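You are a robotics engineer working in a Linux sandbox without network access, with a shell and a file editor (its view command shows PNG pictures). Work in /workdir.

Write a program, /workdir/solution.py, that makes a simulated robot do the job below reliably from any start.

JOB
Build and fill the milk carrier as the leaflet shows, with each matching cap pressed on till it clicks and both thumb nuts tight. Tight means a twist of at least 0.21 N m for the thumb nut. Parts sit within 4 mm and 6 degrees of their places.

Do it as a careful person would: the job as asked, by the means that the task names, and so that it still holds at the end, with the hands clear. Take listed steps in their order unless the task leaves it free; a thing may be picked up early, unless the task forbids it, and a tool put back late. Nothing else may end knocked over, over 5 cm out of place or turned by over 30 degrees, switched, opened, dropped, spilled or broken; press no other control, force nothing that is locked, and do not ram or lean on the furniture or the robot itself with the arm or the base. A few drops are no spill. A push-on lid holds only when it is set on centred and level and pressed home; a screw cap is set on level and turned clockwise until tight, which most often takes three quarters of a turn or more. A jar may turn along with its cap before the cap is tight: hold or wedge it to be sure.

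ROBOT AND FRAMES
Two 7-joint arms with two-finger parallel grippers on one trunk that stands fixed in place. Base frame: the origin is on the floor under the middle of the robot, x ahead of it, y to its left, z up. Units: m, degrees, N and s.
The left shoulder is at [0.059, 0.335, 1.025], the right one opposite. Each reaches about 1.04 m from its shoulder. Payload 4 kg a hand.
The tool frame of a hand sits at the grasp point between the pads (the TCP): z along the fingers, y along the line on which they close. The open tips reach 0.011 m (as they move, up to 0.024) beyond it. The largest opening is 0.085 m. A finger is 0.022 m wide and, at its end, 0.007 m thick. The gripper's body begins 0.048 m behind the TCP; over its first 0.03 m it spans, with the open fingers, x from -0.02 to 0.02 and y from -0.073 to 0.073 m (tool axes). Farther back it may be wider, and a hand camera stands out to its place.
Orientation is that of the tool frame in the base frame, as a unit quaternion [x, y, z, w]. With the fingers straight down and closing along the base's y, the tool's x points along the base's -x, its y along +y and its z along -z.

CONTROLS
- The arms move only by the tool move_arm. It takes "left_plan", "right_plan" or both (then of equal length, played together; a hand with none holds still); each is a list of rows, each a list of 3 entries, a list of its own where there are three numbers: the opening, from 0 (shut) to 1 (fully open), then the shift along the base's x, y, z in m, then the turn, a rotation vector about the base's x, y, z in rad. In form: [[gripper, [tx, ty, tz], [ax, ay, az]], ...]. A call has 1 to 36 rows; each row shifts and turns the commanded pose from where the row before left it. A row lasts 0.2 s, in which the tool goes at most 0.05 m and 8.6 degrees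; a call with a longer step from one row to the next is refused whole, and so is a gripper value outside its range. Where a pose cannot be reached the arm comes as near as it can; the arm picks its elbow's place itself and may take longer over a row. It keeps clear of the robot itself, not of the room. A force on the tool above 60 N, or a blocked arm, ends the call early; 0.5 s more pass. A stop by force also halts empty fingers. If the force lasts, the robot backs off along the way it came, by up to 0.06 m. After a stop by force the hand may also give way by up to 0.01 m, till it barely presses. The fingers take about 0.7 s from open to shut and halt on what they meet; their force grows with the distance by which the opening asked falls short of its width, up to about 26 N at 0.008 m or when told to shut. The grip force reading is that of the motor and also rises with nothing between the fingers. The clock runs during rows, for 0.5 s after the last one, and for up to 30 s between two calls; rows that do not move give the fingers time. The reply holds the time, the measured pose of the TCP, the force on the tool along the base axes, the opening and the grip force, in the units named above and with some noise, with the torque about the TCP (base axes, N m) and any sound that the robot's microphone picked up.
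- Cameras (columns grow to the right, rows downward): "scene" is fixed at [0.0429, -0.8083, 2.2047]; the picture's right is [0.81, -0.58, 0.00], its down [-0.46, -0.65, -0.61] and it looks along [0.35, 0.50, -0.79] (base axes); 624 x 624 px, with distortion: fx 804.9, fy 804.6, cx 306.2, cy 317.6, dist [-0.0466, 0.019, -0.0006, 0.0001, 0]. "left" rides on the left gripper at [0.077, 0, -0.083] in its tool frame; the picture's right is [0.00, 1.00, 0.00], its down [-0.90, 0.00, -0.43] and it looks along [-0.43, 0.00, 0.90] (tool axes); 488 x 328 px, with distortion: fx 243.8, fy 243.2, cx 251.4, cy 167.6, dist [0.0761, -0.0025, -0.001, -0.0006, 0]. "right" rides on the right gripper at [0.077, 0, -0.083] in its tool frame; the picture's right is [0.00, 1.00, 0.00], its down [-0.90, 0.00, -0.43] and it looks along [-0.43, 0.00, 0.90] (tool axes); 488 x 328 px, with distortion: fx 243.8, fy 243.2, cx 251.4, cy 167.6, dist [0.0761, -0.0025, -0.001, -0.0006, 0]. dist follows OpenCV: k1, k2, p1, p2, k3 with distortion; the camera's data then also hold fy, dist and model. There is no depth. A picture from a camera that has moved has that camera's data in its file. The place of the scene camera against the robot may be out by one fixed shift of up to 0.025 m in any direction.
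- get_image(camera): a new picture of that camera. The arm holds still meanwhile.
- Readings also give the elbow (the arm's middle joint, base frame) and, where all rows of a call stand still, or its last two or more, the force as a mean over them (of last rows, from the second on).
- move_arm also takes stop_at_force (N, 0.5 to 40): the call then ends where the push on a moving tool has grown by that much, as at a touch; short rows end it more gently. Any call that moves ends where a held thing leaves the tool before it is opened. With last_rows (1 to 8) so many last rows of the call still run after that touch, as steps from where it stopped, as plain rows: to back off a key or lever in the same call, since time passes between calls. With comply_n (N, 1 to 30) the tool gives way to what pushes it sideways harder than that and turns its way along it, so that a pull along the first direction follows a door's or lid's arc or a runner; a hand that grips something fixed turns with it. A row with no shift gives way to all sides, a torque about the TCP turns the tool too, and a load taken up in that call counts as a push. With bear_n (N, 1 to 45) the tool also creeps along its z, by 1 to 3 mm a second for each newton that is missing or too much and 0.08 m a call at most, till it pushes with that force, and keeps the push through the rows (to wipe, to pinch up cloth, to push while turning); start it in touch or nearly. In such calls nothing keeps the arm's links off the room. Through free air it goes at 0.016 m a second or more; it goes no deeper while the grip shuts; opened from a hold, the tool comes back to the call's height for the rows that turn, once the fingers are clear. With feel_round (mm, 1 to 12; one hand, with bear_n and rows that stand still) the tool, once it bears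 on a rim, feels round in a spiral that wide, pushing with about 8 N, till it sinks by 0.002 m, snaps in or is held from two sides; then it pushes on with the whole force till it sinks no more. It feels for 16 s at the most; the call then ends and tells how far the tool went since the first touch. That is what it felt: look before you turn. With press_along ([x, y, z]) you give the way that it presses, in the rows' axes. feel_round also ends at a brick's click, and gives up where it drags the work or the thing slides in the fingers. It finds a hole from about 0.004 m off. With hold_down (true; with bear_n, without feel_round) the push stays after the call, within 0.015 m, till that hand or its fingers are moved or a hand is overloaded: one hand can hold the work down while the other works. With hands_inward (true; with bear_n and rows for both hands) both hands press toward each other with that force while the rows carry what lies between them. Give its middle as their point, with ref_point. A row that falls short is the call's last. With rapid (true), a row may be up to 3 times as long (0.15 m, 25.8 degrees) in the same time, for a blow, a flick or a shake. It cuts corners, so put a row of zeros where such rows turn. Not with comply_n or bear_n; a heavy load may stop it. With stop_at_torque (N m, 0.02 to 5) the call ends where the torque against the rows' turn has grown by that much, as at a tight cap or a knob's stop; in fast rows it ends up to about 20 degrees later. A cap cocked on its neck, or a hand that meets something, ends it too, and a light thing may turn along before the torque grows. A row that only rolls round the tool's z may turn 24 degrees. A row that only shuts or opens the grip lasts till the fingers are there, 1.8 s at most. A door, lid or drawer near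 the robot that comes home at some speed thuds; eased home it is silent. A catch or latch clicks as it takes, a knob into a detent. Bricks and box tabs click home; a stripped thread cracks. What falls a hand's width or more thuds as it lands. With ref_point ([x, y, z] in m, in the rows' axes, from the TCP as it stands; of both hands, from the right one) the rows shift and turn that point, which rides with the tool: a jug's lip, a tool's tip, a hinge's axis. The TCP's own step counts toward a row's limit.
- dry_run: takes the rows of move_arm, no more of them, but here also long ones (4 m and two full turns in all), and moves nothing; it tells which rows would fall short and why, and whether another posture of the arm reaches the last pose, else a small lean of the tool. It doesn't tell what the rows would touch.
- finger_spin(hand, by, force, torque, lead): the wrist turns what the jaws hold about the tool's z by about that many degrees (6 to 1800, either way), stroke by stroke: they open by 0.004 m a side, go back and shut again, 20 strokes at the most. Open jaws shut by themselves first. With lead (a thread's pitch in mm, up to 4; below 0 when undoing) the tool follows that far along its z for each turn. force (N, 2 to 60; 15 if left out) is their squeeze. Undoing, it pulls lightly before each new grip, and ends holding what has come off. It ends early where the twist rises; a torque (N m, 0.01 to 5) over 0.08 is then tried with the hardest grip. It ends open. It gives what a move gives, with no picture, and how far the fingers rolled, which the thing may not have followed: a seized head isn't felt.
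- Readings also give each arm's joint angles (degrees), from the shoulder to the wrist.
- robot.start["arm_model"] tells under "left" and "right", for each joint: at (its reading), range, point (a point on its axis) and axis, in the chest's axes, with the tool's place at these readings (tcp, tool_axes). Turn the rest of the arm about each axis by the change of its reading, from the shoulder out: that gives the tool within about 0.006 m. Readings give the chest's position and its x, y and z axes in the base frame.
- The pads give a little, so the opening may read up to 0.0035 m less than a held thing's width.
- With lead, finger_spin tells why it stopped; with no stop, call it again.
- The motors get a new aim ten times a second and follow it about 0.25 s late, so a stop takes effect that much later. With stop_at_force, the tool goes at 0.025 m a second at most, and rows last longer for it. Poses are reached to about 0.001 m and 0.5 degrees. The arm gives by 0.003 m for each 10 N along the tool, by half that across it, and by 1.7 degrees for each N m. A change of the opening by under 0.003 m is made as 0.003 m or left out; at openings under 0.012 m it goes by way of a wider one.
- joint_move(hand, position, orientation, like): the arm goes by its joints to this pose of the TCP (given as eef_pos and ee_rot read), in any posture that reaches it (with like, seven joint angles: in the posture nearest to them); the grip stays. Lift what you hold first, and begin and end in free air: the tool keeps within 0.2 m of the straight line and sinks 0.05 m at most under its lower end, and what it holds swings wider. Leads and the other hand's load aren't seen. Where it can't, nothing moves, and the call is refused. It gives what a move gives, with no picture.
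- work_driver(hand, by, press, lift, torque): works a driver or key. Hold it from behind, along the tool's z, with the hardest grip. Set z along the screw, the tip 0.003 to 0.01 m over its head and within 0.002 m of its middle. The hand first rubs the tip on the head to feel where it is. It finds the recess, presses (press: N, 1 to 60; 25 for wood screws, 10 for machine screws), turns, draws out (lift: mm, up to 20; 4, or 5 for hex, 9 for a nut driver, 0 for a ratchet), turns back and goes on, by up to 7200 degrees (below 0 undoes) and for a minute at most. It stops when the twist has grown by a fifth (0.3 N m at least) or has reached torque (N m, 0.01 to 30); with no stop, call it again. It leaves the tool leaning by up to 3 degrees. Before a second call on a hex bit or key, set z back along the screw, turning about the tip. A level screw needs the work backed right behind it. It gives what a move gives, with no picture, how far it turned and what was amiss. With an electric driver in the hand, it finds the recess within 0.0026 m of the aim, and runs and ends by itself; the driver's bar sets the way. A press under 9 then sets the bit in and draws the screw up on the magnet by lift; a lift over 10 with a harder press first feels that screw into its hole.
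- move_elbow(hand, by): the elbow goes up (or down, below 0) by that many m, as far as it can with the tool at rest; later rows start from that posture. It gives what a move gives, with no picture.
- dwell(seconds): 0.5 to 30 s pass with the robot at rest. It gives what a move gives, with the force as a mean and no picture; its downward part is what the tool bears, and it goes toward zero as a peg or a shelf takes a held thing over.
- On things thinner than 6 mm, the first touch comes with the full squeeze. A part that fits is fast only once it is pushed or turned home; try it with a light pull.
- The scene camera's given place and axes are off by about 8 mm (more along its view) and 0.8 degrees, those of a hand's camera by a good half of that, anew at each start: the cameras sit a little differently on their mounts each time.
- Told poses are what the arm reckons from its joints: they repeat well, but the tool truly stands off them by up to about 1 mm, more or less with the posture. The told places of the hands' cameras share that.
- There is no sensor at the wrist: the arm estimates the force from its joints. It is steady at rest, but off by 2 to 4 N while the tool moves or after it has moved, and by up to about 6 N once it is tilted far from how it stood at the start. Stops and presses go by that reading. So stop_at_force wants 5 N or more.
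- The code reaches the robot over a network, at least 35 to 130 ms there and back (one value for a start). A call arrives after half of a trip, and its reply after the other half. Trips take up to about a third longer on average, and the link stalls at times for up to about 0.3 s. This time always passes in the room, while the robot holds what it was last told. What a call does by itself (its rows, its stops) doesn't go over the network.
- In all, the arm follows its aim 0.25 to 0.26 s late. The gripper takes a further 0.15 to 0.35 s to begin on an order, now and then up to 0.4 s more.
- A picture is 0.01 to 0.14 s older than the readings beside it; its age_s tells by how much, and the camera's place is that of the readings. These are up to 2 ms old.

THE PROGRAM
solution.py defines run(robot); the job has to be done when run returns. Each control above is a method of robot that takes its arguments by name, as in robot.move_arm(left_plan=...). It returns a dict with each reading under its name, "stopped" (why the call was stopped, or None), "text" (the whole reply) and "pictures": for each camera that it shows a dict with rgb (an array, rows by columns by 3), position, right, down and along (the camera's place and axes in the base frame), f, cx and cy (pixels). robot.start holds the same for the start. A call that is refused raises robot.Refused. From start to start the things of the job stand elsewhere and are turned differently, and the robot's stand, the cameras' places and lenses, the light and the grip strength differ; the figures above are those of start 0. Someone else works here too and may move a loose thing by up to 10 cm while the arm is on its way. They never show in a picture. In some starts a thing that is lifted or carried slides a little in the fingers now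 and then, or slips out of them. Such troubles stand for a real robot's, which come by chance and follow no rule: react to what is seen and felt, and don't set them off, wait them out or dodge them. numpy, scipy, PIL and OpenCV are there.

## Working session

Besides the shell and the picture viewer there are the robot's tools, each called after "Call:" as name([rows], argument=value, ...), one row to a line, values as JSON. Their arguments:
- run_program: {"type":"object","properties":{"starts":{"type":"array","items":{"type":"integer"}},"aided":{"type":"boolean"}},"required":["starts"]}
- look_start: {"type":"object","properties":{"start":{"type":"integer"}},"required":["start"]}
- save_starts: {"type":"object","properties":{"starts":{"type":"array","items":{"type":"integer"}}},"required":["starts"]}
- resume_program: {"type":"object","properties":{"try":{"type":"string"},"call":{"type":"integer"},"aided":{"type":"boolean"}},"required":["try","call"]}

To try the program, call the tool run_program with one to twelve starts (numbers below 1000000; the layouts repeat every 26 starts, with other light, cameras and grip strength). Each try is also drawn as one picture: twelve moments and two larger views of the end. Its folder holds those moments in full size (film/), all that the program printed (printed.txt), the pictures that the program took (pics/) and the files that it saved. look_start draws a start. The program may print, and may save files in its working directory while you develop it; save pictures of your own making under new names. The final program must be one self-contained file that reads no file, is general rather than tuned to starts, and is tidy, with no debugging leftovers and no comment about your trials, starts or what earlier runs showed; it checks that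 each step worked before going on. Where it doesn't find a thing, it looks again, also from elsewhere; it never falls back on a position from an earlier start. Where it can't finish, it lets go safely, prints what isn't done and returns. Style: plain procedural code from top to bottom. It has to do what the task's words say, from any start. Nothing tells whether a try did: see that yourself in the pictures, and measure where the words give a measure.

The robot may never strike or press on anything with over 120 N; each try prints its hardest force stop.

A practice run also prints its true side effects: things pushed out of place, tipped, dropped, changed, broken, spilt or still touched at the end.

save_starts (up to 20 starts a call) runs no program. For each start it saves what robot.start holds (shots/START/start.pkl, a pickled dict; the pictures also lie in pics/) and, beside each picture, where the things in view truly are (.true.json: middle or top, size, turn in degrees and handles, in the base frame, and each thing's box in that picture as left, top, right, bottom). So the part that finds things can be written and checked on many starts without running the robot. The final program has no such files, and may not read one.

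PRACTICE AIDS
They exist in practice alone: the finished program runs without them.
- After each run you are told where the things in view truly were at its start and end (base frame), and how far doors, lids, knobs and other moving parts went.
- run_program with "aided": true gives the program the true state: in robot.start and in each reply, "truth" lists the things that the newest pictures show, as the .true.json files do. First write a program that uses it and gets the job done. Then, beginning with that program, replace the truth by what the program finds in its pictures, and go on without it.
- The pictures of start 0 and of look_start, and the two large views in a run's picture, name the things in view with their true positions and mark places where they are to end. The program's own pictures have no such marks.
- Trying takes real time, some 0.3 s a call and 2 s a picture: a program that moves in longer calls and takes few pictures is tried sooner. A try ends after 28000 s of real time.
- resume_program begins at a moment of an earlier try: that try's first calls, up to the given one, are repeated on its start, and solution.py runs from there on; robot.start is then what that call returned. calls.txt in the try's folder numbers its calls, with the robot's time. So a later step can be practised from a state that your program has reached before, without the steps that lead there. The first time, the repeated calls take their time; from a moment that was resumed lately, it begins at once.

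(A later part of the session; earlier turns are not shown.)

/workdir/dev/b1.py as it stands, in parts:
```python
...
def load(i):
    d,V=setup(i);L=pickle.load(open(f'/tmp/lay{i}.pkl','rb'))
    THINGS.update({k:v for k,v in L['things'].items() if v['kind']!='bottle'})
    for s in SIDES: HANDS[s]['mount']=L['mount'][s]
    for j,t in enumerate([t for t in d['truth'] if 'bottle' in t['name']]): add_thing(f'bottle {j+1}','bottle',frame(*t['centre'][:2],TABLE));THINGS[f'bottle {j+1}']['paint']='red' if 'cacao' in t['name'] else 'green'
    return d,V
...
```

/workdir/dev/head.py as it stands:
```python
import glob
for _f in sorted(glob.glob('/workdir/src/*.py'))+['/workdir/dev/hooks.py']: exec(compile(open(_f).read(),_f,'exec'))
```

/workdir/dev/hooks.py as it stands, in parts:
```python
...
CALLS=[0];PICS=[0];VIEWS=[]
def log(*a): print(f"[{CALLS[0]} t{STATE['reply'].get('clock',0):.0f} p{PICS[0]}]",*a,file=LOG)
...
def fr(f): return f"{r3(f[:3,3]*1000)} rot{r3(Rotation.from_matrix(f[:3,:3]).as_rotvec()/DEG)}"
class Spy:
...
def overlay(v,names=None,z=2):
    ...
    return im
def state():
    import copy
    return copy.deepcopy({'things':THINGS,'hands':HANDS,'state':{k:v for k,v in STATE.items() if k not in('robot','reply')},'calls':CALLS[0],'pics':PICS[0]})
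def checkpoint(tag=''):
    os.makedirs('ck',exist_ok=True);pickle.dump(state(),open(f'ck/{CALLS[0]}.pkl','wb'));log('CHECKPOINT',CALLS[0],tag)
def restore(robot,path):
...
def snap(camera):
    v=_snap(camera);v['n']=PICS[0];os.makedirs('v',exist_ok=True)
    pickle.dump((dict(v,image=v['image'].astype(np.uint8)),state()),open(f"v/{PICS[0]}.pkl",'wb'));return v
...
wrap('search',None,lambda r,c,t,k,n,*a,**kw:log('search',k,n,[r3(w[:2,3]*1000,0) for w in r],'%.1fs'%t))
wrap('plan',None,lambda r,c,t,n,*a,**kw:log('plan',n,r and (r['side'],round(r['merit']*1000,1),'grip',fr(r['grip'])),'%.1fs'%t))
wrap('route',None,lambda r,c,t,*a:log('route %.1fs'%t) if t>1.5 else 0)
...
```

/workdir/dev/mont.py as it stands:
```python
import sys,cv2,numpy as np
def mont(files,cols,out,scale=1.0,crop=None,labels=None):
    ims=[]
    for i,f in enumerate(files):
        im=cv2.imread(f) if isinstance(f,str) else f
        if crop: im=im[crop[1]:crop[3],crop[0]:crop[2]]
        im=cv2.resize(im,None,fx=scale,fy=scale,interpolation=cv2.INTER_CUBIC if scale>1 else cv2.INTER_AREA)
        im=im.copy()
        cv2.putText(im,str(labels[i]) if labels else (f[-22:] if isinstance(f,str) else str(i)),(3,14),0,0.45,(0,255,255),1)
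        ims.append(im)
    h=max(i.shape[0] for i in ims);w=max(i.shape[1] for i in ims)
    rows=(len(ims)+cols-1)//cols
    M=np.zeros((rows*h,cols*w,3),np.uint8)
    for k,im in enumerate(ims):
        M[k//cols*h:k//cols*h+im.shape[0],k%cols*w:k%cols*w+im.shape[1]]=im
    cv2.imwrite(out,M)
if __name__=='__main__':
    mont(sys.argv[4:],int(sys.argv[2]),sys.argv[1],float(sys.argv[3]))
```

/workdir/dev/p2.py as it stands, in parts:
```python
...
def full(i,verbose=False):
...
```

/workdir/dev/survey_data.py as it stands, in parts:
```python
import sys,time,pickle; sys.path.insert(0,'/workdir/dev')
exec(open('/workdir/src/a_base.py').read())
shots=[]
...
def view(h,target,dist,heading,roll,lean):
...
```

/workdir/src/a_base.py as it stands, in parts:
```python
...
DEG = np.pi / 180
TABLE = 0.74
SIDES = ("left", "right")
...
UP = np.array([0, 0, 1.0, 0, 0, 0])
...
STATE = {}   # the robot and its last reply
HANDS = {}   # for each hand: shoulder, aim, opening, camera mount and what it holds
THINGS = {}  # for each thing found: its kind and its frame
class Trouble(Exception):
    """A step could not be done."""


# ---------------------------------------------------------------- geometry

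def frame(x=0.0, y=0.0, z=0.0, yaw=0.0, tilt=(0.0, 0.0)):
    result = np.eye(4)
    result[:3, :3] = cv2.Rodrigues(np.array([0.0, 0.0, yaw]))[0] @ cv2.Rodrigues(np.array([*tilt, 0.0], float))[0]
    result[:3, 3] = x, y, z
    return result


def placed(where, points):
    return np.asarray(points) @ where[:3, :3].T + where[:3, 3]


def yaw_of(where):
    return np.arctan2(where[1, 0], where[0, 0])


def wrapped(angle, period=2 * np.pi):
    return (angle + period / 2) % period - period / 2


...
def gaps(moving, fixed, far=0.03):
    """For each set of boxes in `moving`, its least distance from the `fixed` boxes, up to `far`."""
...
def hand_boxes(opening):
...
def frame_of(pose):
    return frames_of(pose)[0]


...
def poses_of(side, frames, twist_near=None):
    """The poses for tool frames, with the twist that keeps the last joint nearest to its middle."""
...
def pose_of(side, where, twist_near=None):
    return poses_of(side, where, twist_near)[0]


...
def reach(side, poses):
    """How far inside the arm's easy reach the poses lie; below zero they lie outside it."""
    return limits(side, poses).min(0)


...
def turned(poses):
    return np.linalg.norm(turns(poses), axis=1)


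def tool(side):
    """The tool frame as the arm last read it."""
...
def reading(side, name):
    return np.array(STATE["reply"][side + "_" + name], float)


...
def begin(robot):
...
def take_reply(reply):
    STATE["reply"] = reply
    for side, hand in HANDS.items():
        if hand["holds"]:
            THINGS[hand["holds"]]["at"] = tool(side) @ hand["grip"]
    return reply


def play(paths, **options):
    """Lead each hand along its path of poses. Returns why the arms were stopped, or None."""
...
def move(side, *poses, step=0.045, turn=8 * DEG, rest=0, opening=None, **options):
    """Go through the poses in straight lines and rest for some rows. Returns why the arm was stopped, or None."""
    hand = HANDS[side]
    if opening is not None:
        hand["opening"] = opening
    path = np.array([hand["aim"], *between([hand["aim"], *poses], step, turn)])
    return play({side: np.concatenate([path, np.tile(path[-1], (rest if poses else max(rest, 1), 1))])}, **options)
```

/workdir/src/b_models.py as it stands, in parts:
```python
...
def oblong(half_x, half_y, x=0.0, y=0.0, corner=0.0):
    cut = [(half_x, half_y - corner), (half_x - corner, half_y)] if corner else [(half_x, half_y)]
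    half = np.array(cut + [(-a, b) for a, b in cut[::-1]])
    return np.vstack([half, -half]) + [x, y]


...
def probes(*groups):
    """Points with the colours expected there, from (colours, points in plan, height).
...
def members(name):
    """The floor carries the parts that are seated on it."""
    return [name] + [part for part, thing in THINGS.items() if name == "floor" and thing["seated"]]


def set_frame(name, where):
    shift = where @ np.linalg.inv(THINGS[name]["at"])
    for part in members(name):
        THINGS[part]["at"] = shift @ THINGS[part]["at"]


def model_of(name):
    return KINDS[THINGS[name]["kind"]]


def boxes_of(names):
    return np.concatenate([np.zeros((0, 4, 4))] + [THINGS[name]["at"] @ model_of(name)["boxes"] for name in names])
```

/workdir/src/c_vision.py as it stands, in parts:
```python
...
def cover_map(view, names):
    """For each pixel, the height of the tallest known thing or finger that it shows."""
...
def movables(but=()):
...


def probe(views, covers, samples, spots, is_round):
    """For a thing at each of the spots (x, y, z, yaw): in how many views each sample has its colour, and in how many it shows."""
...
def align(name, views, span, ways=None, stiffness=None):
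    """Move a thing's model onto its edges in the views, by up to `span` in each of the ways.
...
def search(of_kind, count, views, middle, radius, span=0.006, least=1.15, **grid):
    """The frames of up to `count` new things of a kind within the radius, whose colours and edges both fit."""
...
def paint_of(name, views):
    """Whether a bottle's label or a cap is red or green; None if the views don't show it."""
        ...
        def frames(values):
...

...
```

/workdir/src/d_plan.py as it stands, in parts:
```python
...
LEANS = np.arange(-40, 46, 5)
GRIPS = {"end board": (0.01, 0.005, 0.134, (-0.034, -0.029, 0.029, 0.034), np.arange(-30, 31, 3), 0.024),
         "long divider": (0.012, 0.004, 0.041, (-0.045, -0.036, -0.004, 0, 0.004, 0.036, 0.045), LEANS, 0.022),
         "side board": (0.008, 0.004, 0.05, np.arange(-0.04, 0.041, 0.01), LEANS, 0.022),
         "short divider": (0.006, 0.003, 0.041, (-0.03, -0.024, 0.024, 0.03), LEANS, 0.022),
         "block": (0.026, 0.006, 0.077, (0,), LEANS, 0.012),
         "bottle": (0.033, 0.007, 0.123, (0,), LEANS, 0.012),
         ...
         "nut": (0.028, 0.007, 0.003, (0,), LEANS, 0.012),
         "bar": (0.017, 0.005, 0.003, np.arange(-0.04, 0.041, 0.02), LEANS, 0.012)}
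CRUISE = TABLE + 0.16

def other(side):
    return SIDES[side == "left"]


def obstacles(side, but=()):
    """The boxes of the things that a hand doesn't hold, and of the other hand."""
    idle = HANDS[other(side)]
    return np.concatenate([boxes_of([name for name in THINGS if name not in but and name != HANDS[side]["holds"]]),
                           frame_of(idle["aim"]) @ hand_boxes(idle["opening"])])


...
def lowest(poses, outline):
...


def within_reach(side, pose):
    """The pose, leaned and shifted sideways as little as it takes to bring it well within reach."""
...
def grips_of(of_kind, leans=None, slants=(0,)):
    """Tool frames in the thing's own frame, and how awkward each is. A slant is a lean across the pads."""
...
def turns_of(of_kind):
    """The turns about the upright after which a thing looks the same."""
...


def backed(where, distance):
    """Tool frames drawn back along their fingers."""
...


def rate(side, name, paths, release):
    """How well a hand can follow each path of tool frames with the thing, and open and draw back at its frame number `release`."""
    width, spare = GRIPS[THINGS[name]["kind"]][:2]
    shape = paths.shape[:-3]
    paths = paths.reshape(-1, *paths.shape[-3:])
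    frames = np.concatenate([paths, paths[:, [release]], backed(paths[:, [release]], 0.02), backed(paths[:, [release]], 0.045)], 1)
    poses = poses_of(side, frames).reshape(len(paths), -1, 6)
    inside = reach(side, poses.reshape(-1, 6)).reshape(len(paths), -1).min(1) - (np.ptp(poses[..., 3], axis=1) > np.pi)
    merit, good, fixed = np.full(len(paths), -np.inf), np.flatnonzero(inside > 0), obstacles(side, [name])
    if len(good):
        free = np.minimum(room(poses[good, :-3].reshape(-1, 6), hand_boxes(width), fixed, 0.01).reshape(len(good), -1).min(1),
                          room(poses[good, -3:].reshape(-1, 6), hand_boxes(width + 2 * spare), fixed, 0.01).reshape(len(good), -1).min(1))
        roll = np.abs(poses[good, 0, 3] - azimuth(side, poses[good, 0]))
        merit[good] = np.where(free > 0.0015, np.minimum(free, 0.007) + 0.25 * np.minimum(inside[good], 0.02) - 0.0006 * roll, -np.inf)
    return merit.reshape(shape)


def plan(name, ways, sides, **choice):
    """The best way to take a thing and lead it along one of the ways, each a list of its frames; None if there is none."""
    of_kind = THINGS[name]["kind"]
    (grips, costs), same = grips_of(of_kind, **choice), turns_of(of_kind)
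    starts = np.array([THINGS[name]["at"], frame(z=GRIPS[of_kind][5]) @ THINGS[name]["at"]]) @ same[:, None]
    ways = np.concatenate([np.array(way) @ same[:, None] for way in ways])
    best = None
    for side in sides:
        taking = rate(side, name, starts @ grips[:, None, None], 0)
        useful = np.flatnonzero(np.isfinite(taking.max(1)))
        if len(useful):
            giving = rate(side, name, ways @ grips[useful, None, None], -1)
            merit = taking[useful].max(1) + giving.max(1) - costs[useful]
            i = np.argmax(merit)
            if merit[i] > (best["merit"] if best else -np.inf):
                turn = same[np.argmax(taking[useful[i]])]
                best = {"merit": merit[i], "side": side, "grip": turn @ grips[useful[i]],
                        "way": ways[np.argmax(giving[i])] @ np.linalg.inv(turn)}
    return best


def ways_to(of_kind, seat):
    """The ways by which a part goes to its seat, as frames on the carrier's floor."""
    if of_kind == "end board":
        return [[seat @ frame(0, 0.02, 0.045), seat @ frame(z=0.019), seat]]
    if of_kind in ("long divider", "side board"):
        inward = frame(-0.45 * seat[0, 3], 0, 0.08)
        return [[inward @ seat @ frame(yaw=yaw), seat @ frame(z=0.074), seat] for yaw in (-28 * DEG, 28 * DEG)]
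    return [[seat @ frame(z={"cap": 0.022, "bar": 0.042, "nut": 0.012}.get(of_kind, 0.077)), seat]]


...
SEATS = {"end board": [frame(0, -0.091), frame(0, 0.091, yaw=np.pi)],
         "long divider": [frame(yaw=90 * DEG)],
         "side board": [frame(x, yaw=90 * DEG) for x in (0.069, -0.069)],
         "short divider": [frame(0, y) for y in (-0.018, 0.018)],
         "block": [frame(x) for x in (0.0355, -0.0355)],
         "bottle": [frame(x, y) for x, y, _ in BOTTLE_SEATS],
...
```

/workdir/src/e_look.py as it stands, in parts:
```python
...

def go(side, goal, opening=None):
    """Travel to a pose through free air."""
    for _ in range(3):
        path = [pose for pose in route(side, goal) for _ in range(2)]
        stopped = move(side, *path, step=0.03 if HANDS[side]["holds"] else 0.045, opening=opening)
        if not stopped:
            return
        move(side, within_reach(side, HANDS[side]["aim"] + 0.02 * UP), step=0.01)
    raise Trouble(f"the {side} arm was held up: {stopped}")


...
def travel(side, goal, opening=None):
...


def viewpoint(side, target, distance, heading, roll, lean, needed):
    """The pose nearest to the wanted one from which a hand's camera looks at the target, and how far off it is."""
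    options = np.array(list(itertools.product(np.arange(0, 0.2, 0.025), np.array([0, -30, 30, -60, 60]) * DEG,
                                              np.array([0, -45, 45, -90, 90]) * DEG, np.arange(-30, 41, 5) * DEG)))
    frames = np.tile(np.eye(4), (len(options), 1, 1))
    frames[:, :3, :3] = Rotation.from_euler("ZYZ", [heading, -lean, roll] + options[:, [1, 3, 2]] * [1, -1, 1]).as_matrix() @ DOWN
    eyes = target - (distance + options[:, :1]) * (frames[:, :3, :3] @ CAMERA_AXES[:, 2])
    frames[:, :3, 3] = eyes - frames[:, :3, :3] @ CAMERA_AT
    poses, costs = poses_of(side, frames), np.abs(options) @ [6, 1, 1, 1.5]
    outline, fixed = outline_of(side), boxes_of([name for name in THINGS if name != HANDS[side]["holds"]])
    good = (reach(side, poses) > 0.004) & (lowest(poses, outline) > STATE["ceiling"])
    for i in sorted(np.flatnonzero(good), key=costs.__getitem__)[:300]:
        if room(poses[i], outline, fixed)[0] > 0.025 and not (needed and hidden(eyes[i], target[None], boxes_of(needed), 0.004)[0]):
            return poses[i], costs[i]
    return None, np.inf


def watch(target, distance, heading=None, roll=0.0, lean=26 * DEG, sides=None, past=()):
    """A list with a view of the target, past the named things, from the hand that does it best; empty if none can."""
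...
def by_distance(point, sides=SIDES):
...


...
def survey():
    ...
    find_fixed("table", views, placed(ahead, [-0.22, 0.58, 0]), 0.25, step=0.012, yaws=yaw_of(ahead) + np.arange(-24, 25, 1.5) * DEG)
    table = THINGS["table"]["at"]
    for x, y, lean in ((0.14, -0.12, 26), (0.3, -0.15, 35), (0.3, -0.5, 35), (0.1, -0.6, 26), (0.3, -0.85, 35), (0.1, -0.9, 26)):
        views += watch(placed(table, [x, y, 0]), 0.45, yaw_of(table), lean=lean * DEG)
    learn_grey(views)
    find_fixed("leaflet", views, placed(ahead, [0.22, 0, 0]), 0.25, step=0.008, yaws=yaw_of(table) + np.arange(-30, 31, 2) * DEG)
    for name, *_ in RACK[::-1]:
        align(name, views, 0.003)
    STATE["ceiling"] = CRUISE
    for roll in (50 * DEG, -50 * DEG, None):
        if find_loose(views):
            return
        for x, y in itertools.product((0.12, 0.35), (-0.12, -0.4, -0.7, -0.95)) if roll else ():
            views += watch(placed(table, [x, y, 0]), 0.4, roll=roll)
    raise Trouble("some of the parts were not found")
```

Call:
run_program(starts=[0,8,15,9], aided=true)

```text
start 0: the program ran to its end; ended at 68 s after 35 calls; force stops 0; side effects: none; picture: runs/014_start0/film.png
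truly, at the start (base frame, m): carrier floor middle [0.697, 0.019, 0.844], turned -92.0 degrees; end board middle [0.756, 0.425, 0.835], turned -91.0 degrees; side board middle [0.753, 0.334, 0.78], turned -1.0 degrees; short divider middle [0.751, 0.228, 0.775], turned -91.0 degrees; freezer block middle [0.607, -0.35, 0.792], turned 117.0 degrees; end board middle [0.754, 0.377, 0.835], turned -91.0 degrees; side board middle [0.752, 0.3, 0.78], turned -1.0 degrees; short divider middle [0.75, 0.196, 0.775], turned -91.0 degrees; freezer block middle [0.765, -0.275, 0.792], turned -89.0 degrees; long divider middle [0.751, 0.264, 0.775], turned -1.0 degrees; handle bar middle [0.826, 0.037, 0.748], turned -89.0 degrees; plain milk bottle middle [0.693, -0.352, 0.81], turned 51.0 degrees; cacao milk bottle middle [0.706, -0.207, 0.81], turned 111.0 degrees; cacao milk bottle middle [0.617, -0.241, 0.81], turned 54.0 degrees; plain milk bottle middle [0.804, -0.158, 0.81], turned -90.0 degrees; thumb nut middle [0.549, -0.106, 0.748], turned -88.0 degrees
truly, at the end (base frame, m): carrier floor middle [0.697, 0.019, 0.844], turned -92.0 degrees; end board middle [0.756, 0.425, 0.835], turned -91.0 degrees; side board middle [0.753, 0.334, 0.78], turned -1.0 degrees; short divider middle [0.751, 0.228, 0.775], turned -91.0 degrees; freezer block middle [0.607, -0.35, 0.792], turned 117.0 degrees; end board middle [0.754, 0.377, 0.835], turned -91.0 degrees; side board middle [0.752, 0.3, 0.78], turned -1.0 degrees; short divider middle [0.75, 0.196, 0.775], turned -91.0 degrees; freezer block middle [0.765, -0.275, 0.792], turned -89.0 degrees; long divider middle [0.751, 0.264, 0.775], turned -1.0 degrees; handle bar middle [0.826, 0.037, 0.748], turned -89.0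 degrees; plain milk bottle middle [0.693, -0.352, 0.81], turned 51.0 degrees; cacao milk bottle middle [0.706, -0.207, 0.81], turned 111.0 degrees; cacao milk bottle middle [0.617, -0.241, 0.81], turned 54.0 degrees; plain milk bottle middle [0.804, -0.158, 0.81], turned -90.0 degrees; thumb nut middle [0.549, -0.106, 0.748], turned -88.0 degrees
[35] [15] 24 [0.4, 2.2, 2.7, 1.2, 1.3, 2.5, 2.7, 0.8, 1.9, 1.9, 0.9, 1.1, 0.5, 0.4, 1.3, 0.1] ['g', 'r', 'r', 'g', 'r', 'g', 'g', 'r']

start 8: the program ran to its end; ended at 43 s after 26 calls; force stops 0; side effects: none; picture: runs/014_start8/film.png
truly, at the start (base frame, m): carrier floor middle [0.405, -0.589, 0.844], turned -135.0 degrees; end board middle [0.706, -0.318, 0.835], turned -137.0 degrees; side board middle [0.639, -0.38, 0.78], turned -47.0 degrees; short divider middle [0.561, -0.451, 0.775], turned -137.0 degrees; freezer block middle [0.111, -0.663, 0.792], turned -4.0 degrees; end board middle [0.671, -0.351, 0.835], turned -137.0 degrees; side board middle [0.614, -0.403, 0.78], turned -47.0 degrees; short divider middle [0.537, -0.473, 0.775], turned -137.0 degrees; freezer block middle [0.193, -0.558, 0.792], turned 149.0 degrees; long divider middle [0.587, -0.427, 0.775], turned -47.0 degrees; handle bar middle [0.426, -0.784, 0.748], turned 44.0 degrees; plain milk bottle middle [0.072, -0.873, 0.81], turned -10.0 degrees; cacao milk bottle middle [0.038, -0.745, 0.81], turned -135.0 degrees; cacao milk bottle middle [0.27, -0.758, 0.81], turned -137.0 degrees; plain milk bottle middle [0.272, -0.932, 0.81], turned 118.0 degrees; thumb nut middle [0.358, -0.413, 0.748], turned -123.0 degrees
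truly, at the end (base frame, m): carrier floor middle [0.405, -0.589, 0.844], turned -135.0 degrees; end board middle [0.706, -0.318, 0.835], turned -137.0 degrees; side board middle [0.639, -0.38, 0.78], turned -47.0 degrees; short divider middle [0.561, -0.451, 0.775], turned -137.0 degrees; freezer block middle [0.111, -0.663, 0.792], turned -4.0 degrees; end board middle [0.671, -0.351, 0.835], turned -137.0 degrees; side board middle [0.614, -0.403, 0.78], turned -47.0 degrees; freezer block middle [0.193, -0.558, 0.792], turned 149.0 degrees; long divider middle [0.587, -0.427, 0.775], turned -47.0 degrees; handle bar middle [0.426, -0.784, 0.748], turned 44.0 degrees; plain milk bottle middle [0.072, -0.873, 0.81], turned -10.0 degrees; cacao milk bottle middle [0.038, -0.745, 0.81], turned -135.0 degrees; cacao milk bottle middle [0.27, -0.758, 0.81], turned -137.0 degrees; plain milk bottle middle [0.272, -0.932, 0.81], turned 118.0 degrees; thumb nut middle [0.358, -0.413, 0.748], turned -123.0 degrees; thumb nut middle [0.218, -0.823, 0.748], turned -161.0 degrees
[26] [12] 16 [0.4, 0.9, 2.0, 0.3, 0.6, 1.7, 1.8, 1.6, 0.7, 1.1, 1.3, 1.1, 1.4, 1.3, 1.3, 0.9] ['g', 'r', 'r', 'g', 'g', 'r', 'r', 'g']

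start 15: the program ran to its end; ended at 52 s after 30 calls; force stops 0; side effects: none; picture: runs/014_start15/film.png
truly, at the start (base frame, m): carrier floor middle [0.624, 0.441, 0.844], turned -45.0 degrees; end board middle [0.356, 0.735, 0.835], turned -44.0 degrees; side board middle [0.421, 0.672, 0.78], turned 46.0 degrees; short divider middle [0.497, 0.598, 0.775], turned -44.0 degrees; freezer block middle [0.578, 0.31, 0.792], turned -149.0 degrees; end board middle [0.39, 0.702, 0.835], turned -44.0 degrees; side board middle [0.445, 0.648, 0.78], turned 46.0 degrees; short divider middle [0.519, 0.575, 0.775], turned -44.0 degrees; freezer block middle [0.666, 0.151, 0.792], turned -158.0 degrees; long divider middle [0.471, 0.623, 0.775], turned 46.0 degrees; handle bar middle [0.698, 0.601, 0.748], turned -49.0 degrees; plain milk bottle middle [0.743, 0.2, 0.81], turned 163.0 degrees; cacao milk bottle middle [0.937, 0.211, 0.81], turned -48.0 degrees; cacao milk bottle middle [0.782, 0.067, 0.81], turned -141.0 degrees; plain milk bottle middle [0.873, 0.394, 0.81], turned -179.0 degrees; thumb nut middle [0.692, 0.274, 0.748], turned -35.0 degrees
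truly, at the end (base frame, m): carrier floor middle [0.624, 0.441, 0.844], turned -45.0 degrees; end board middle [0.356, 0.735, 0.835], turned -44.0 degrees; side board middle [0.421, 0.672, 0.78], turned 46.0 degrees; short divider middle [0.497, 0.598, 0.775], turned -44.0 degrees; freezer block middle [0.578, 0.31, 0.792], turned -149.0 degrees; end board middle [0.39, 0.702, 0.835], turned -44.0 degrees; side board middle [0.445, 0.648, 0.78], turned 46.0 degrees; short divider middle [0.519, 0.575, 0.775], turned -44.0 degrees; freezer block middle [0.666, 0.151, 0.792], turned -158.0 degrees; long divider middle [0.471, 0.623, 0.775], turned 46.0 degrees; handle bar middle [0.698, 0.601, 0.748], turned -49.0 degrees; plain milk bottle middle [0.743, 0.2, 0.81], turned 163.0 degrees; cacao milk bottle middle [0.937, 0.211, 0.81], turned -48.0 degrees; cacao milk bottle middle [0.782, 0.067, 0.81], turned -141.0 degrees; plain milk bottle middle [0.873, 0.394, 0.81], turned -179.0 degrees; thumb nut middle [0.692, 0.274, 0.748], turned -35.0 degrees
[30] [14] 24 [0.3, 0.3, 0.6, 0.7, 0.5, 0.7, 0.3, 0.2, 0.2, 0.7, 0.7, 0.4, 0.4, 0.7, 0.8, 0.4] ['g', 'g', 'r', 'r', 'r', 'g', 'g', 'r']

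start 9: the program ran to its end; ended at 69 s after 35 calls; force stops 0; side effects: none; picture: runs/014_start9/film.png
truly, at the start (base frame, m): carrier floor middle [0.689, -0.012, 0.844], turned -77.0 degrees; end board middle [0.708, 0.43, 0.835], turned -90.0 degrees; side board middle [0.708, 0.339, 0.78], turned 0.0 degrees; short divider middle [0.708, 0.233, 0.775], turned -90.0 degrees; freezer block middle [0.527, -0.09, 0.792], turned -75.0 degrees; end board middle [0.708, 0.382, 0.835], turned -90.0 degrees; side board middle [0.708, 0.305, 0.78], turned 0.0 degrees; short divider middle [0.708, 0.201, 0.775], turned -90.0 degrees; freezer block middle [0.584, -0.264, 0.792], turned 82.0 degrees; long divider middle [0.708, 0.269, 0.775], turned 0.0 degrees; handle bar middle [0.851, 0.051, 0.748], turned -83.0 degrees; plain milk bottle middle [0.797, -0.215, 0.81], turned -93.0 degrees; cacao milk bottle middle [0.681, -0.239, 0.81], turned 47.0 degrees; cacao milk bottle middle [0.928, -0.277, 0.81], turned 41.0 degrees; plain milk bottle middle [0.572, -0.349, 0.81], turned -156.0 degrees; thumb nut middle [0.563, 0.179, 0.748], turned 105.0 degrees
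truly, at the end (base frame, m): carrier floor middle [0.689, -0.012, 0.844], turned -77.0 degrees; end board middle [0.708, 0.43, 0.835], turned -90.0 degrees; side board middle [0.708, 0.339, 0.78], turned 0.0 degrees; short divider middle [0.708, 0.233, 0.775], turned -90.0 degrees; freezer block middle [0.527, -0.09, 0.792], turned -75.0 degrees; end board middle [0.708, 0.382, 0.835], turned -90.0 degrees; side board middle [0.708, 0.305, 0.78], turned 0.0 degrees; short divider middle [0.708, 0.201, 0.775], turned -90.0 degrees; freezer block middle [0.584, -0.264, 0.792], turned 82.0 degrees; long divider middle [0.708, 0.269, 0.775], turned 0.0 degrees; handle bar middle [0.851, 0.051, 0.748], turned -83.0 degrees; plain milk bottle middle [0.797, -0.215, 0.81], turned -93.0 degrees; cacao milk bottle middle [0.681, -0.239, 0.81], turned 47.0 degrees; cacao milk bottle middle [0.928, -0.277, 0.81], turned 41.0 degrees; plain milk bottle middle [0.572, -0.349, 0.81], turned -156.0 degrees; thumb nut middle [0.563, 0.179, 0.748], turned 105.0 degrees
[35] [15] 24 [0.7, 1.0, 0.7, 0.6, 1.0, 0.9, 0.6, 0.3, 0.8, 0.3, 1.1, 0.6, 0.8, 1.3, 1.0, 0.5] ['r', 'r', 'g', 'g', 'r', 'r', 'g', 'g']
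```

```bash
cd /workdir; python - <<'E'
s=open('src/d_plan.py').read()
s=s.replace('''def obstacles(side, but=()):
    """The boxes of the things that a hand doesn't hold, and of the other hand."""
    idle = HANDS[other(side)]
    return np.concatenate([boxes_of([name for name in THINGS if name not in but and name != HANDS[side]["holds"]]),
                           frame_of(idle["aim"]) @ hand_boxes(idle["opening"])])
''','''def boxes_but(*names):
    return boxes_of([name for name in THINGS if name not in names])


def obstacles(side):
    """The boxes of the things that a hand doesn't hold, and of the other hand."""
    idle = HANDS[other(side)]
    return np.concatenate([boxes_but(HANDS[side]["holds"]), frame_of(idle["aim"]) @ hand_boxes(idle["opening"])])
''')
s=s.replace('''def rate(side, name, paths, release):''','''def rate(side, of_kind, paths, release, fixed):''').replace('''GRIPS[THINGS[name]["kind"]][:2]
    shape''','''GRIPS[of_kind][:2]
    shape''').replace('''    merit, good, fixed = np.full(len(paths), -np.inf), np.flatnonzero(inside > 0), obstacles(side, [name])
''','''    merit, good = np.full(len(paths), -np.inf), np.flatnonzero(inside > 0)
''').replace("backed(paths[:, [release]], 0.045)","backed(paths[:, [release]], HOVER)").replace("CRUISE = TABLE + 0.16","CRUISE, HOVER = TABLE + 0.16, 0.04")
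a=s.index('def plan(');b=s.index('def ways_to(')
s=s[:a]+'''def plan(of_kind, where, ways, fixed, leans=None, slants=(0,)):
    """The best hand and grip to take a thing and lead it along one of the ways (lists of its frames); None if there is none."""
    (grips, costs), same = grips_of(of_kind, leans, slants), turns_of(of_kind)
    starts = np.array([where, frame(z=GRIPS[of_kind][5]) @ where]) @ same[:, None]
    ways = np.concatenate([np.array(way) @ same[:, None] for way in ways])
    best = None
    for side in STATE["sides"]:
        taking = rate(side, of_kind, starts @ grips[:, None, None], 0, fixed)
        useful = np.flatnonzero(np.isfinite(taking.max(1)))
        if len(useful):
            giving = rate(side, of_kind, ways @ grips[useful, None, None], -1, fixed)
            merit = taking[useful].max(1) + giving.max(1) - costs[useful]
            i = np.argmax(merit)
            if merit[i] > (best["merit"] if best else -np.inf):
                turn = same[np.argmax(taking[useful[i]])]
                best = {"merit": merit[i], "side": side, "grip": turn @ grips[useful[i]],
                        "way": ways[np.argmax(giving[i])] @ np.linalg.inv(turn)}
    return best


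def plan_seating(of_kind, where, seats, floor, fixed):
    """A plan that brings a part to one of the seats. A nut needs an upright hand, to be turned."""
    ways = [floor @ np.array(way) for seat in seats for way in ways_to(of_kind, seat)]
    return plan(of_kind, where, ways, fixed, (0,) if of_kind == "nut" else None)


'''+s[b:]
s=s.replace('''         "bar": (0.017,''','''         "floor": (0.006, 0.01, ROD_TOP - 0.022, (0,), LEANS, 0.0),
         "bar": (0.017,''')
open('src/d_plan.py','w').write(s)
s=open('src/e_look.py').read()
s=s.replace('''boxes_of([name for name in THINGS if name != HANDS[side]["holds"]])''','''boxes_but(HANDS[side]["holds"])''')
s=s.replace('''        if not stopped:
            return
        move(side, within_reach''','''        check_held(side)
        if not stopped:
            return
        move(side, within_reach''').replace('''def go(side, goal, opening=None):
    """Travel to a pose through free air."""
''','''def is_held(side, name):
    return -0.005 < reading(side, "opening") - GRIPS[THINGS[name]["kind"]][0] < 0.008 and reading(side, "opening") > 0.002


def check_held(side):
    name = HANDS[side]["holds"]
    if name and not is_held(side, name):
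        HANDS[side]["holds"] = None
        raise Dropped(name)


def go(side, goal, opening=None):
    """Travel to a pose through free air."""
    if opening is not None:
        HANDS[side]["opening"] = opening
''').replace('''step=0.03 if HANDS[side]["holds"] else 0.045, opening=opening)''','''step=0.03 if HANDS[side]["holds"] else 0.045)''')
s=s.replace('''    STATE["ceiling"] = CRUISE
''','''    STATE.update(ceiling=CRUISE, survey=views)
''')
s+='''

def colour_fit(name, views):
    """How well the colours at a loose thing's place fit it; None where too little of that place is in view."""
    model, where = model_of(name), THINGS[name]["at"]
    hits, shown = probe(views, [cover_map(view, movables([name])) for view in views], model["probes"],
                        np.array([[*where[:3, 3], yaw_of(where)]]), not model["symmetry"])
    weights = (shown[0] > 0) * model["probes"][:, 4]
    return (hits[0] / np.maximum(shown[0], 1)) @ weights / weights.sum() if weights.sum() > 0.75 else None


def find_again(name, views):
    """Look for a loose thing that isn't where it was: near there first, then farther off."""
    thing = THINGS.pop(name)
    middle, views = np.array([*thing["at"][:2, 3], TABLE]), list(views)
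    for roll, radius in ((0, 0.15), (60, 0.15), (-60, 0.3), (0, 0.6)):
        views += watch(middle, 0.25 + 0.4 * radius, roll=roll * DEG)
        for where in search(thing["kind"], 2, views, middle, radius, least=1.35):
            THINGS[name] = dict(thing, at=where)
            if "paint" not in thing or paint_of(name, views) == thing["paint"]:
                return
            del THINGS[name]
    raise Trouble(f"the {thing['kind']} was not found again")


def loose_things():
    held = [hand["holds"] for hand in HANDS.values()]
    return [name for name, thing in THINGS.items() if thing["kind"] in LOOSE and not thing["seated"] and name not in held]


def refresh(views):
    """Find the loose things again that the views show to have left their places. Returns whether there were any."""
    gone = [name for name in loose_things() if (colour_fit(name, views) or 1) < 0.5]
    for name in gone:
        find_again(name, views)
    return bool(gone)


def locate(name, views):
    """Take a thing's exact place from the views. Returns whether they show it there."""
    before = THINGS[name]["at"]
    for span in (0.003, 0.012):
        if align(name, views, span)[0] > 0.5:
            return True
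        set_frame(name, before)
    return False
'''
open('src/e_look.py','w').write(s)
s=open('src/a_base.py').read()
s=s.replace('''    """A step could not be done."""
''','''    """A step could not be done."""


class Dropped(Trouble):
    """The named thing has left the fingers."""
''')
open('src/a_base.py','w').write(s)
E
cat > src/f_handle.py <<'E'


# ---------------------------------------------------------------- taking and putting down

def apart(first, second):
    """The distance and the angle between two frames."""
    step = np.linalg.inv(first) @ second
    return np.linalg.norm(step[:3, 3]), np.linalg.norm(cv2.Rodrigues(step[:3, :3])[0])


def aim_at(side, where):
    """The pose for a tool frame near the hand's present one."""
    return pose_of(side, where, HANDS[side]["aim"][3])


def close_in(name, side, grip):
    """Bring the open hand over the thing, looking on the way. Returns whether the thing is still where it was."""
    width, spare = GRIPS[THINGS[name]["kind"]][:2]
    before = THINGS[name]["at"]
    hover = pose_of(side, backed(before @ grip, HOVER))
    rise = CRUISE + 0.01 - lowest(hover, hand_boxes(width))[0]
    if rise > 0.02:
        travel(side, within_reach(side, hover + rise * UP), width + 2 * spare)
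        if refresh([snap(side)]):
            return False
    travel(side, hover, width + 2 * spare)
    views = [snap(side)]
    if not locate(name, views):
        if THINGS[name]["kind"] in LOOSE:
            find_again(name, views)
        return False
    shift, turn = apart(before, THINGS[name]["at"])
    return shift < 0.006 and turn < 6 * DEG


def between_pads(side, name, planned):
    """A thing's frame in the tool frame, once the pads have centred and squared it."""
    grip = np.linalg.inv(tool(side)) @ THINGS[name]["at"]
    square = np.eye(4)
    square[:3, :3] = cv2.Rodrigues(np.cross(grip[:3, :3] @ planned[:3, 1], [0, 1, 0]))[0]
    grip = square @ grip
    return frame(y=-placed(grip, planned[:3, 3])[1]) @ grip


def let_go(side, of_kind):
    """Open the fingers a little and draw the hand back along them."""
    width, spare = GRIPS[of_kind][:2]
    HANDS[side]["holds"] = None
    move(side, opening=max(width + 2 * spare, 0.0125), rest=2)
    move(side, aim_at(side, backed(frame_of(HANDS[side]["aim"]), HOVER)), step=0.01, rest=1)


def take(name, chosen):
    """Pick a thing up as planned. Returns whether it is in the hand."""
    side, grip, of_kind = chosen["side"], chosen["grip"], THINGS[name]["kind"]
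    if not close_in(name, side, grip):
        return False
    at = THINGS[name]["at"] @ grip
    stopped = move(side, aim_at(side, backed(at, 0.8 * HOVER)), aim_at(side, at), step=0.005, rest=1, stop_at_force=8)
    if not stopped:
        move(side, opening=0.0, rest=2)
    if stopped or not is_held(side, name):
        let_go(side, of_kind)
        return False
    HANDS[side].update(holds=name, grip=between_pads(side, name, grip))
    move(side, HANDS[side]["aim"] + GRIPS[of_kind][5] * UP, step=0.005, stop_at_force=20)
    check_held(side)
    return True


def holding_at(side, where):
    """The pose that brings the held thing to this frame."""
    return pose_of(side, where @ np.linalg.inv(HANDS[side]["grip"]))


def look_at_load(side, views):
    """Take from the views how the held thing lies between the pads."""
    name, grip = HANDS[side]["holds"], HANDS[side]["grip"]
    across, closing, along, middle = np.linalg.inv(grip)[:3].T
    ways = np.array([[*across, 0, 0, 0], [*along, 0, 0, 0], np.concatenate([np.cross(middle, closing), closing]) / 0.06])
    share = align(name, views, 0.004, ways, np.full(3, 1000.0))[0]
    HANDS[side]["grip"] = np.linalg.inv(views[0]["tool"]) @ THINGS[name]["at"]
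    return share


def put_down(side, spot):
    name = HANDS[side]["holds"]
    travel(side, holding_at(side, frame(z=0.025) @ spot))
    look_at_load(side, [snap(side)])
    move(side, holding_at(side, frame(z=0.008) @ spot), step=0.005, stop_at_force=8)
    move(side, holding_at(side, frame(z=-0.0015) @ spot), step=0.002, stop_at_force=8)
    let_go(side, THINGS[name]["kind"])
    THINGS[name]["at"] = spot
    views = [snap(side)]
    if not locate(name, views):
        find_again(name, views)


def finished(floor):
    """The boxes of the carrier with all its boards, standing there."""
    boards = [seat @ KINDS[of_kind]["boxes"] for of_kind, seats in SEATS.items() if of_kind not in LOOSE for seat in seats]
    return floor @ np.concatenate([KINDS["floor"]["boxes"], *boards])


def free_spots(name, keep_clear):
    """Places on the open table for a loose thing, those with room around them and near the arms first."""
    model, table, views = model_of(name), THINGS["table"]["at"], STATE["survey"]
    yaws = np.arange(0, model["symmetry"] or 0.1, 30 * DEG)
    spots = np.array([table @ frame(x, -y, 0, yaw) for x in np.arange(0.04, 0.4, 0.02) for y in np.arange(0.08, 1.1, 0.02) for yaw in yaws])
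    distance = np.min([np.linalg.norm(spots[:, :2, 3] - HANDS[side]["shoulder"][:2], axis=1) for side in STATE["sides"]], axis=0)
    spots, distance = spots[distance < 0.82], distance[distance < 0.82]
    around = np.abs(model["boxes"][0, [0, 1], [0, 1]]).max() if not model["symmetry"] else model["boxes"][0, [0, 1], [0, 1]]
    hits, shown = probe(views, [cover_map(view, []) for view in views], probes((GREY, oblong(*(around + np.full(2, 0.02))), 0)),
                        np.column_stack([spots[:, :3, 3], np.arctan2(spots[:, 1, 0], spots[:, 0, 0])]), False)
    inside = np.linalg.inv(table) @ spots @ model["boxes"][0]
    on_table = ((hits > 0.3 * shown).all(1) | (inside[:, 1, 3] > -0.7)) & (inside[:, 0, 3] - np.abs(inside[:, 0, :3]).sum(1) > 0.015)
    spots, distance = spots[on_table], distance[on_table]
    fixed = np.concatenate([boxes_but(name, "table"), keep_clear])
    free = np.concatenate([gaps(spots[first:first + 300, None] @ model["boxes"][:4], fixed, 0.07) for first in range(0, len(spots), 300)])
    merit = free - 0.25 * np.maximum(np.abs(distance - 0.56) - 0.1, 0) - 0.02 * np.linalg.norm(spots[:, :2, 3] - THINGS[name]["at"][:2, 3], axis=1)
    return [spots[i] for i in np.argsort(-merit) if free[i] > 0.015]


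def set_aside(name, floor, keep_clear=np.zeros((0, 4, 4)), depth=0):
    """Move a loose thing to a spot from which it can go into the carrier, once that stands at `floor`."""
    of_kind = THINGS[name]["kind"]
    slants = (-24, -16, -8, 0, 8, 16, 24) if of_kind == "bar" else (0,)
    for _ in range(5):
        where, chosen = THINGS[name]["at"], None
        if plan(of_kind, where, [[where]], boxes_but(name), slants=slants):
            later = np.concatenate([boxes_of(["table", "leaflet", "rack"]), finished(floor)])
            for spot in free_spots(name, np.concatenate([finished(floor), keep_clear]))[:120:2]:
                chosen = plan(of_kind, where, [[frame(z=0.025) @ spot, spot]], boxes_but(name), slants=slants)
                if chosen and plan_seating(of_kind, spot, SEATS[of_kind], floor, later):
                    break
                chosen = None
        if chosen and take(name, chosen):
            return put_down(chosen["side"], chosen["way"][-1])
        if not chosen:
            near = [other_name for other_name in loose_things() if other_name != name and gaps(boxes_of([name])[None], boxes_of([other_name]), 0.08)[0] < 0.08]
            if not near or depth > 1:
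                break
            set_aside(max(near, key=lambda n: np.ptp(model_of(n)["edges"][:, 2]) - apart(where, THINGS[n]["at"])[0]), floor, keep_clear, depth + 1)
    raise Trouble(f"the {of_kind} could not be moved to a better place")


# ---------------------------------------------------------------- making room to work

def is_workable(floor):
    """Whether the arms reach every seat of the boards and nuts with the floor standing there."""
    nothing = np.zeros((0, 4, 4))
    for of_kind in ("end board", "side board", "nut"):
        for seat in SEATS[of_kind]:
            sources = [floor @ seat] if of_kind == "nut" else [THINGS["rack"]["at"] @ frame(0, y, z) for _, k, y, z in RACK if k == of_kind]
            chosen = plan_seating(of_kind, sources[0], [seat], floor, nothing)
            if not chosen or chosen["merit"] < 0.014:
                return False
    return True


def working_place():
    """Where the floor is to stand: where it is, or else near the table's front edge, beside the rack."""
    floor, table = THINGS["floor"]["at"], THINGS["table"]["at"]
    if is_workable(floor):
        return floor
    beside = (np.linalg.inv(table) @ THINGS["rack"]["at"])[1, 3] - 0.2
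    places = [table @ frame(0.12, beside - shift, 0.016, 4 * DEG) for shift in np.arange(0, 0.12, 0.005)]
    return next(place for place in places if gaps((place @ KINDS["floor"]["boxes"])[None], boxes_of(["rack"]))[0] > 0.02)


def floor_path(goal, count):
    start = THINGS["floor"]["at"]
    turn = wrapped(yaw_of(goal) - yaw_of(start))
    return np.array([frame(*(start[:3, 3] + t * (goal - start)[:3, 3]), yaw_of(start) + t * turn) for t in np.linspace(0, 1, count)])


def slide_floor(goal):
    """Take the floor by its two rods and slide it to the goal."""
    views = watch(THINGS["floor"]["at"][:3, 3], 0.33)
    if refresh(views) or not locate("floor", views):
        return
    grips, costs = grips_of("floor")
    path, holds = floor_path(goal, 30), {}
    for side, y in zip(SIDES, (ROD, -ROD)):
        options = np.concatenate([frame(0, y, 0, yaw) @ grips for yaw in (0, np.pi / 6, -np.pi / 6)])
        merit = rate(side, "floor", path[[0, -1]] @ options[:, None], 0, boxes_but(*members("floor"))) - np.tile(costs, 3)
        if not np.isfinite(merit.max()):
            raise Trouble("the rods of the floor are out of reach")
        holds[side] = options[np.argmax(merit)]
    for side in by_distance(HANDS["left"]["aim"]):
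        go(side, pose_of(side, backed(path[0] @ holds[side], HOVER)), 0.026)
    if locate("floor", [snap(side) for side in SIDES]) and apart(path[0], THINGS["floor"]["at"])[0] < 0.006:
        path = floor_path(goal, 30)
        stopped = [move(side, aim_at(side, path[0] @ holds[side]), step=0.005, stop_at_force=8) for side in SIDES]
        if not any(stopped):
            for side in SIDES:
                HANDS[side]["opening"] = 0.0
            play({side: np.tile(HANDS[side]["aim"], (6, 1)) for side in SIDES})
            if all(is_held(side, "floor") for side in SIDES):
                play({side: np.vstack([HANDS[side]["aim"], poses_of(side, path[1:] @ holds[side])]) for side in SIDES}, stop_at_force=25)
                set_frame("floor", tool("left") @ np.linalg.inv(holds["left"]))
                set_frame("floor", frame(*THINGS["floor"]["at"][:2, 3], TABLE + 0.016, yaw_of(THINGS["floor"]["at"])))
        for side in SIDES:
            let_go(side, "floor")
        locate("floor", [snap(side) for side in SIDES])


def make_room():
    """Slide the floor to where the arms can work on it, and move the loose things that would be out of their reach."""
    goal = working_place()
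    for _ in range(4):
        if apart(goal, THINGS["floor"]["at"])[0] < 0.008:
            break
        swept = floor_path(goal, 6) @ KINDS["floor"]["boxes"][0]
        for name in loose_things():
            if gaps(boxes_of([name])[None], swept)[0] < 0.012:
                set_aside(name, goal, swept)
        slide_floor(goal)
    floor = THINGS["floor"]["at"]
    later = np.concatenate([boxes_of(["table", "leaflet", "rack"]), finished(floor)])
    for name in loose_things():
        thing = THINGS[name]
        if not plan_seating(thing["kind"], thing["at"], SEATS[thing["kind"]], floor, later):
            set_aside(name, floor)
E
python - <<'E'
s=open('/workdir/dev/hooks.py').read()
s=s.replace("lambda r,c,t,n,*a,**kw:log('plan',n,r and (r['side'],round(r['merit']*1000,1),'grip',fr(r['grip'])),'%.1fs'%t))","lambda r,c,t,n,*a,**kw:CPU.update(plan=CPU.get('plan',0)+t))\nCPU={}\nwrap('take',lambda n,r:log('TAKE',n,r['side'],round(r['merit']*1000,1),'grip',fr(r['grip']),'to',fr(r['way'][-1])),lambda r,*a:log('took',r))\nwrap('set_aside',lambda n,*a,**k:log('SET ASIDE',n),lambda *a,**k:checkpoint_here('aside'))\nwrap('find_again',lambda n,*a:log('FIND AGAIN',n))\nwrap('slide_floor',lambda g:log('SLIDE',fr(g)))")
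s+='''
def checkpoint_here(tag=''):
    take_reply(STATE['robot'].dwell(seconds=0.5));checkpoint(tag)
def guarded(f,*a):
    try: f(*a);return True
    except Exception: print(traceback.format_exc()[-700:]);log(traceback.format_exc())
'''
open('/workdir/dev/hooks.py','w').write(s)
E
cat > solution.py <<'E'
exec(open('/workdir/dev/head.py').read())
def run(robot):
    robot=Spy(robot);begin(robot)
    guarded(survey) and (checkpoint_here('survey') or guarded(make_room)) and checkpoint_here('room')
    print(CALLS,PICS,round(time.process_time()),CPU)
E
cat > dev/show.py <<'E'
# python show.py RUN z cols n1 n2 ... : overlays of stored views, each with the state stored at the next picture where the thing didn't move
import sys,os;run=os.path.abspath(sys.argv[1]);os.chdir('/tmp');sys.path.insert(0,'/workdir/dev')
exec(open('/workdir/dev/head.py').read())
from mont import mont
def loadv(n,run=run):
    v,c=pickle.load(open(f'{run}/v/{n}.pkl','rb'));v['image']=v['image'].astype(np.float32);THINGS.clear();THINGS.update(c['things']);HANDS.update(c['hands']);STATE.update(c['state']);STATE['reply']={};return v
if __name__=='__main__':
    z=float(sys.argv[2]);ns=sys.argv[4:]
    mont([overlay(loadv(int(n)),z=z) for n in ns],int(sys.argv[3]),'/tmp/m.png',1,labels=ns)
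E
sed -i "s/if k not in('robot','reply')}/if k not in('robot','reply') and (full or k!='survey')}/; s/^def state():/def state(full=False):/; s/pickle.dump(state(),open(f'ck/pickle.dump(state(True),open(f'ck/" dev/hooks.py
```

```text
(no output)
```

Call:
run_program(starts=[0,8], aided=true)

```text
start 0: the program ran to its end; ended at 264 s after 114 calls; force stops 0; side effects: none; picture: runs/015_start0/film.png
truly, at the start (base frame, m): carrier floor middle [0.697, 0.019, 0.844], turned -92.0 degrees; end board middle [0.756, 0.425, 0.835], turned -91.0 degrees; side board middle [0.753, 0.334, 0.78], turned -1.0 degrees; short divider middle [0.751, 0.228, 0.775], turned -91.0 degrees; freezer block middle [0.607, -0.35, 0.792], turned 117.0 degrees; end board middle [0.754, 0.377, 0.835], turned -91.0 degrees; side board middle [0.752, 0.3, 0.78], turned -1.0 degrees; short divider middle [0.75, 0.196, 0.775], turned -91.0 degrees; freezer block middle [0.765, -0.275, 0.792], turned -89.0 degrees; long divider middle [0.751, 0.264, 0.775], turned -1.0 degrees; handle bar middle [0.826, 0.037, 0.748], turned -89.0 degrees; plain milk bottle middle [0.693, -0.352, 0.81], turned 51.0 degrees; cacao milk bottle middle [0.706, -0.207, 0.81], turned 111.0 degrees; cacao milk bottle middle [0.617, -0.241, 0.81], turned 54.0 degrees; plain milk bottle middle [0.804, -0.158, 0.81], turned -90.0 degrees; thumb nut middle [0.549, -0.106, 0.748], turned -88.0 degrees
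truly, at the end (base frame, m): carrier floor middle [0.604, 0.024, 0.844], turned -86.0 degrees; end board middle [0.756, 0.425, 0.835], turned -91.0 degrees; side board middle [0.753, 0.334, 0.78], turned -1.0 degrees; short divider middle [0.751, 0.228, 0.775], turned -91.0 degrees; freezer block middle [0.607, -0.35, 0.792], turned 117.0 degrees; end board middle [0.754, 0.377, 0.835], turned -91.0 degrees; side board middle [0.752, 0.3, 0.78], turned -1.0 degrees; short divider middle [0.75, 0.196, 0.775], turned -91.0 degrees; freezer block middle [0.765, -0.275, 0.792], turned -89.0 degrees; long divider middle [0.751, 0.264, 0.775], turned -1.0 degrees; handle bar middle [0.826, 0.037, 0.748], turned -89.0 degrees; plain milk bottle middle [0.693, -0.352, 0.81], turned 51.0 degrees; cacao milk bottle middle [0.706, -0.207, 0.81], turned 111.0 degrees; plain milk bottle middle [0.821, -0.379, 0.81], turned -105.0 degrees; thumb nut middle [0.522, -0.378, 0.748], turned -118.0 degrees; thumb nut middle [0.523, -0.173, 0.748], turned 26.0 degrees
Traceback (most recent call last):
  File "/workdir/dev/hooks.py", line 79, in guarded
    try: f(*a);return True
         ~^^^^
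  File "/workdir/src/f_handle.py", line 224, in make_room
    set_aside(name, floor)
    ~~~~~~~~~^^^^^^^^^^^^^
  File "/workdir/dev/hooks.py", line 51, in g
    r=f(*a,**k)
  File "/workdir/src/f_handle.py", line 144, in set_aside
    raise Trouble(f"the {of_kind} could not be moved to a better place")
<run_path>.Trouble: the bar could not be moved to a better place

[114] [36] 79 {'plan': 18.606294111999986}

start 8: the program ran to its end; ended at 114 s after 43 calls; force stops 0; side effects: none; picture: runs/015_start8/film.png
truly, at the start (base frame, m): carrier floor middle [0.405, -0.589, 0.844], turned -135.0 degrees; end board middle [0.706, -0.318, 0.835], turned -137.0 degrees; side board middle [0.639, -0.38, 0.78], turned -47.0 degrees; short divider middle [0.561, -0.451, 0.775], turned -137.0 degrees; freezer block middle [0.111, -0.663, 0.792], turned -4.0 degrees; end board middle [0.671, -0.351, 0.835], turned -137.0 degrees; side board middle [0.614, -0.403, 0.78], turned -47.0 degrees; short divider middle [0.537, -0.473, 0.775], turned -137.0 degrees; freezer block middle [0.193, -0.558, 0.792], turned 149.0 degrees; long divider middle [0.587, -0.427, 0.775], turned -47.0 degrees; handle bar middle [0.426, -0.784, 0.748], turned 44.0 degrees; plain milk bottle middle [0.072, -0.873, 0.81], turned -10.0 degrees; cacao milk bottle middle [0.038, -0.745, 0.81], turned -135.0 degrees; cacao milk bottle middle [0.27, -0.758, 0.81], turned -137.0 degrees; plain milk bottle middle [0.272, -0.932, 0.81], turned 118.0 degrees; thumb nut middle [0.358, -0.413, 0.748], turned -123.0 degrees
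truly, at the end (base frame, m): carrier floor middle [0.405, -0.589, 0.844], turned -135.0 degrees; end board middle [0.706, -0.318, 0.835], turned -137.0 degrees; side board middle [0.639, -0.38, 0.78], turned -47.0 degrees; short divider middle [0.561, -0.451, 0.775], turned -137.0 degrees; freezer block middle [0.111, -0.663, 0.792], turned -4.0 degrees; end board middle [0.671, -0.351, 0.835], turned -137.0 degrees; side board middle [0.614, -0.403, 0.78], turned -47.0 degrees; short divider middle [0.537, -0.473, 0.775], turned -137.0 degrees; freezer block middle [0.193, -0.558, 0.792], turned 149.0 degrees; long divider middle [0.587, -0.427, 0.775], turned -47.0 degrees; handle bar middle [0.426, -0.784, 0.748], turned 44.0 degrees; plain milk bottle middle [0.072, -0.873, 0.81], turned -10.0 degrees; cacao milk bottle middle [0.038, -0.745, 0.81], turned -135.0 degrees; cacao milk bottle middle [0.27, -0.758, 0.81], turned -137.0 degrees; plain milk bottle middle [0.272, -0.932, 0.81], turned 118.0 degrees; thumb nut middle [0.423, -0.318, 0.748], turned -107.0 degrees
[43] [16] 55 {'plan': 20.519107829999996}
```

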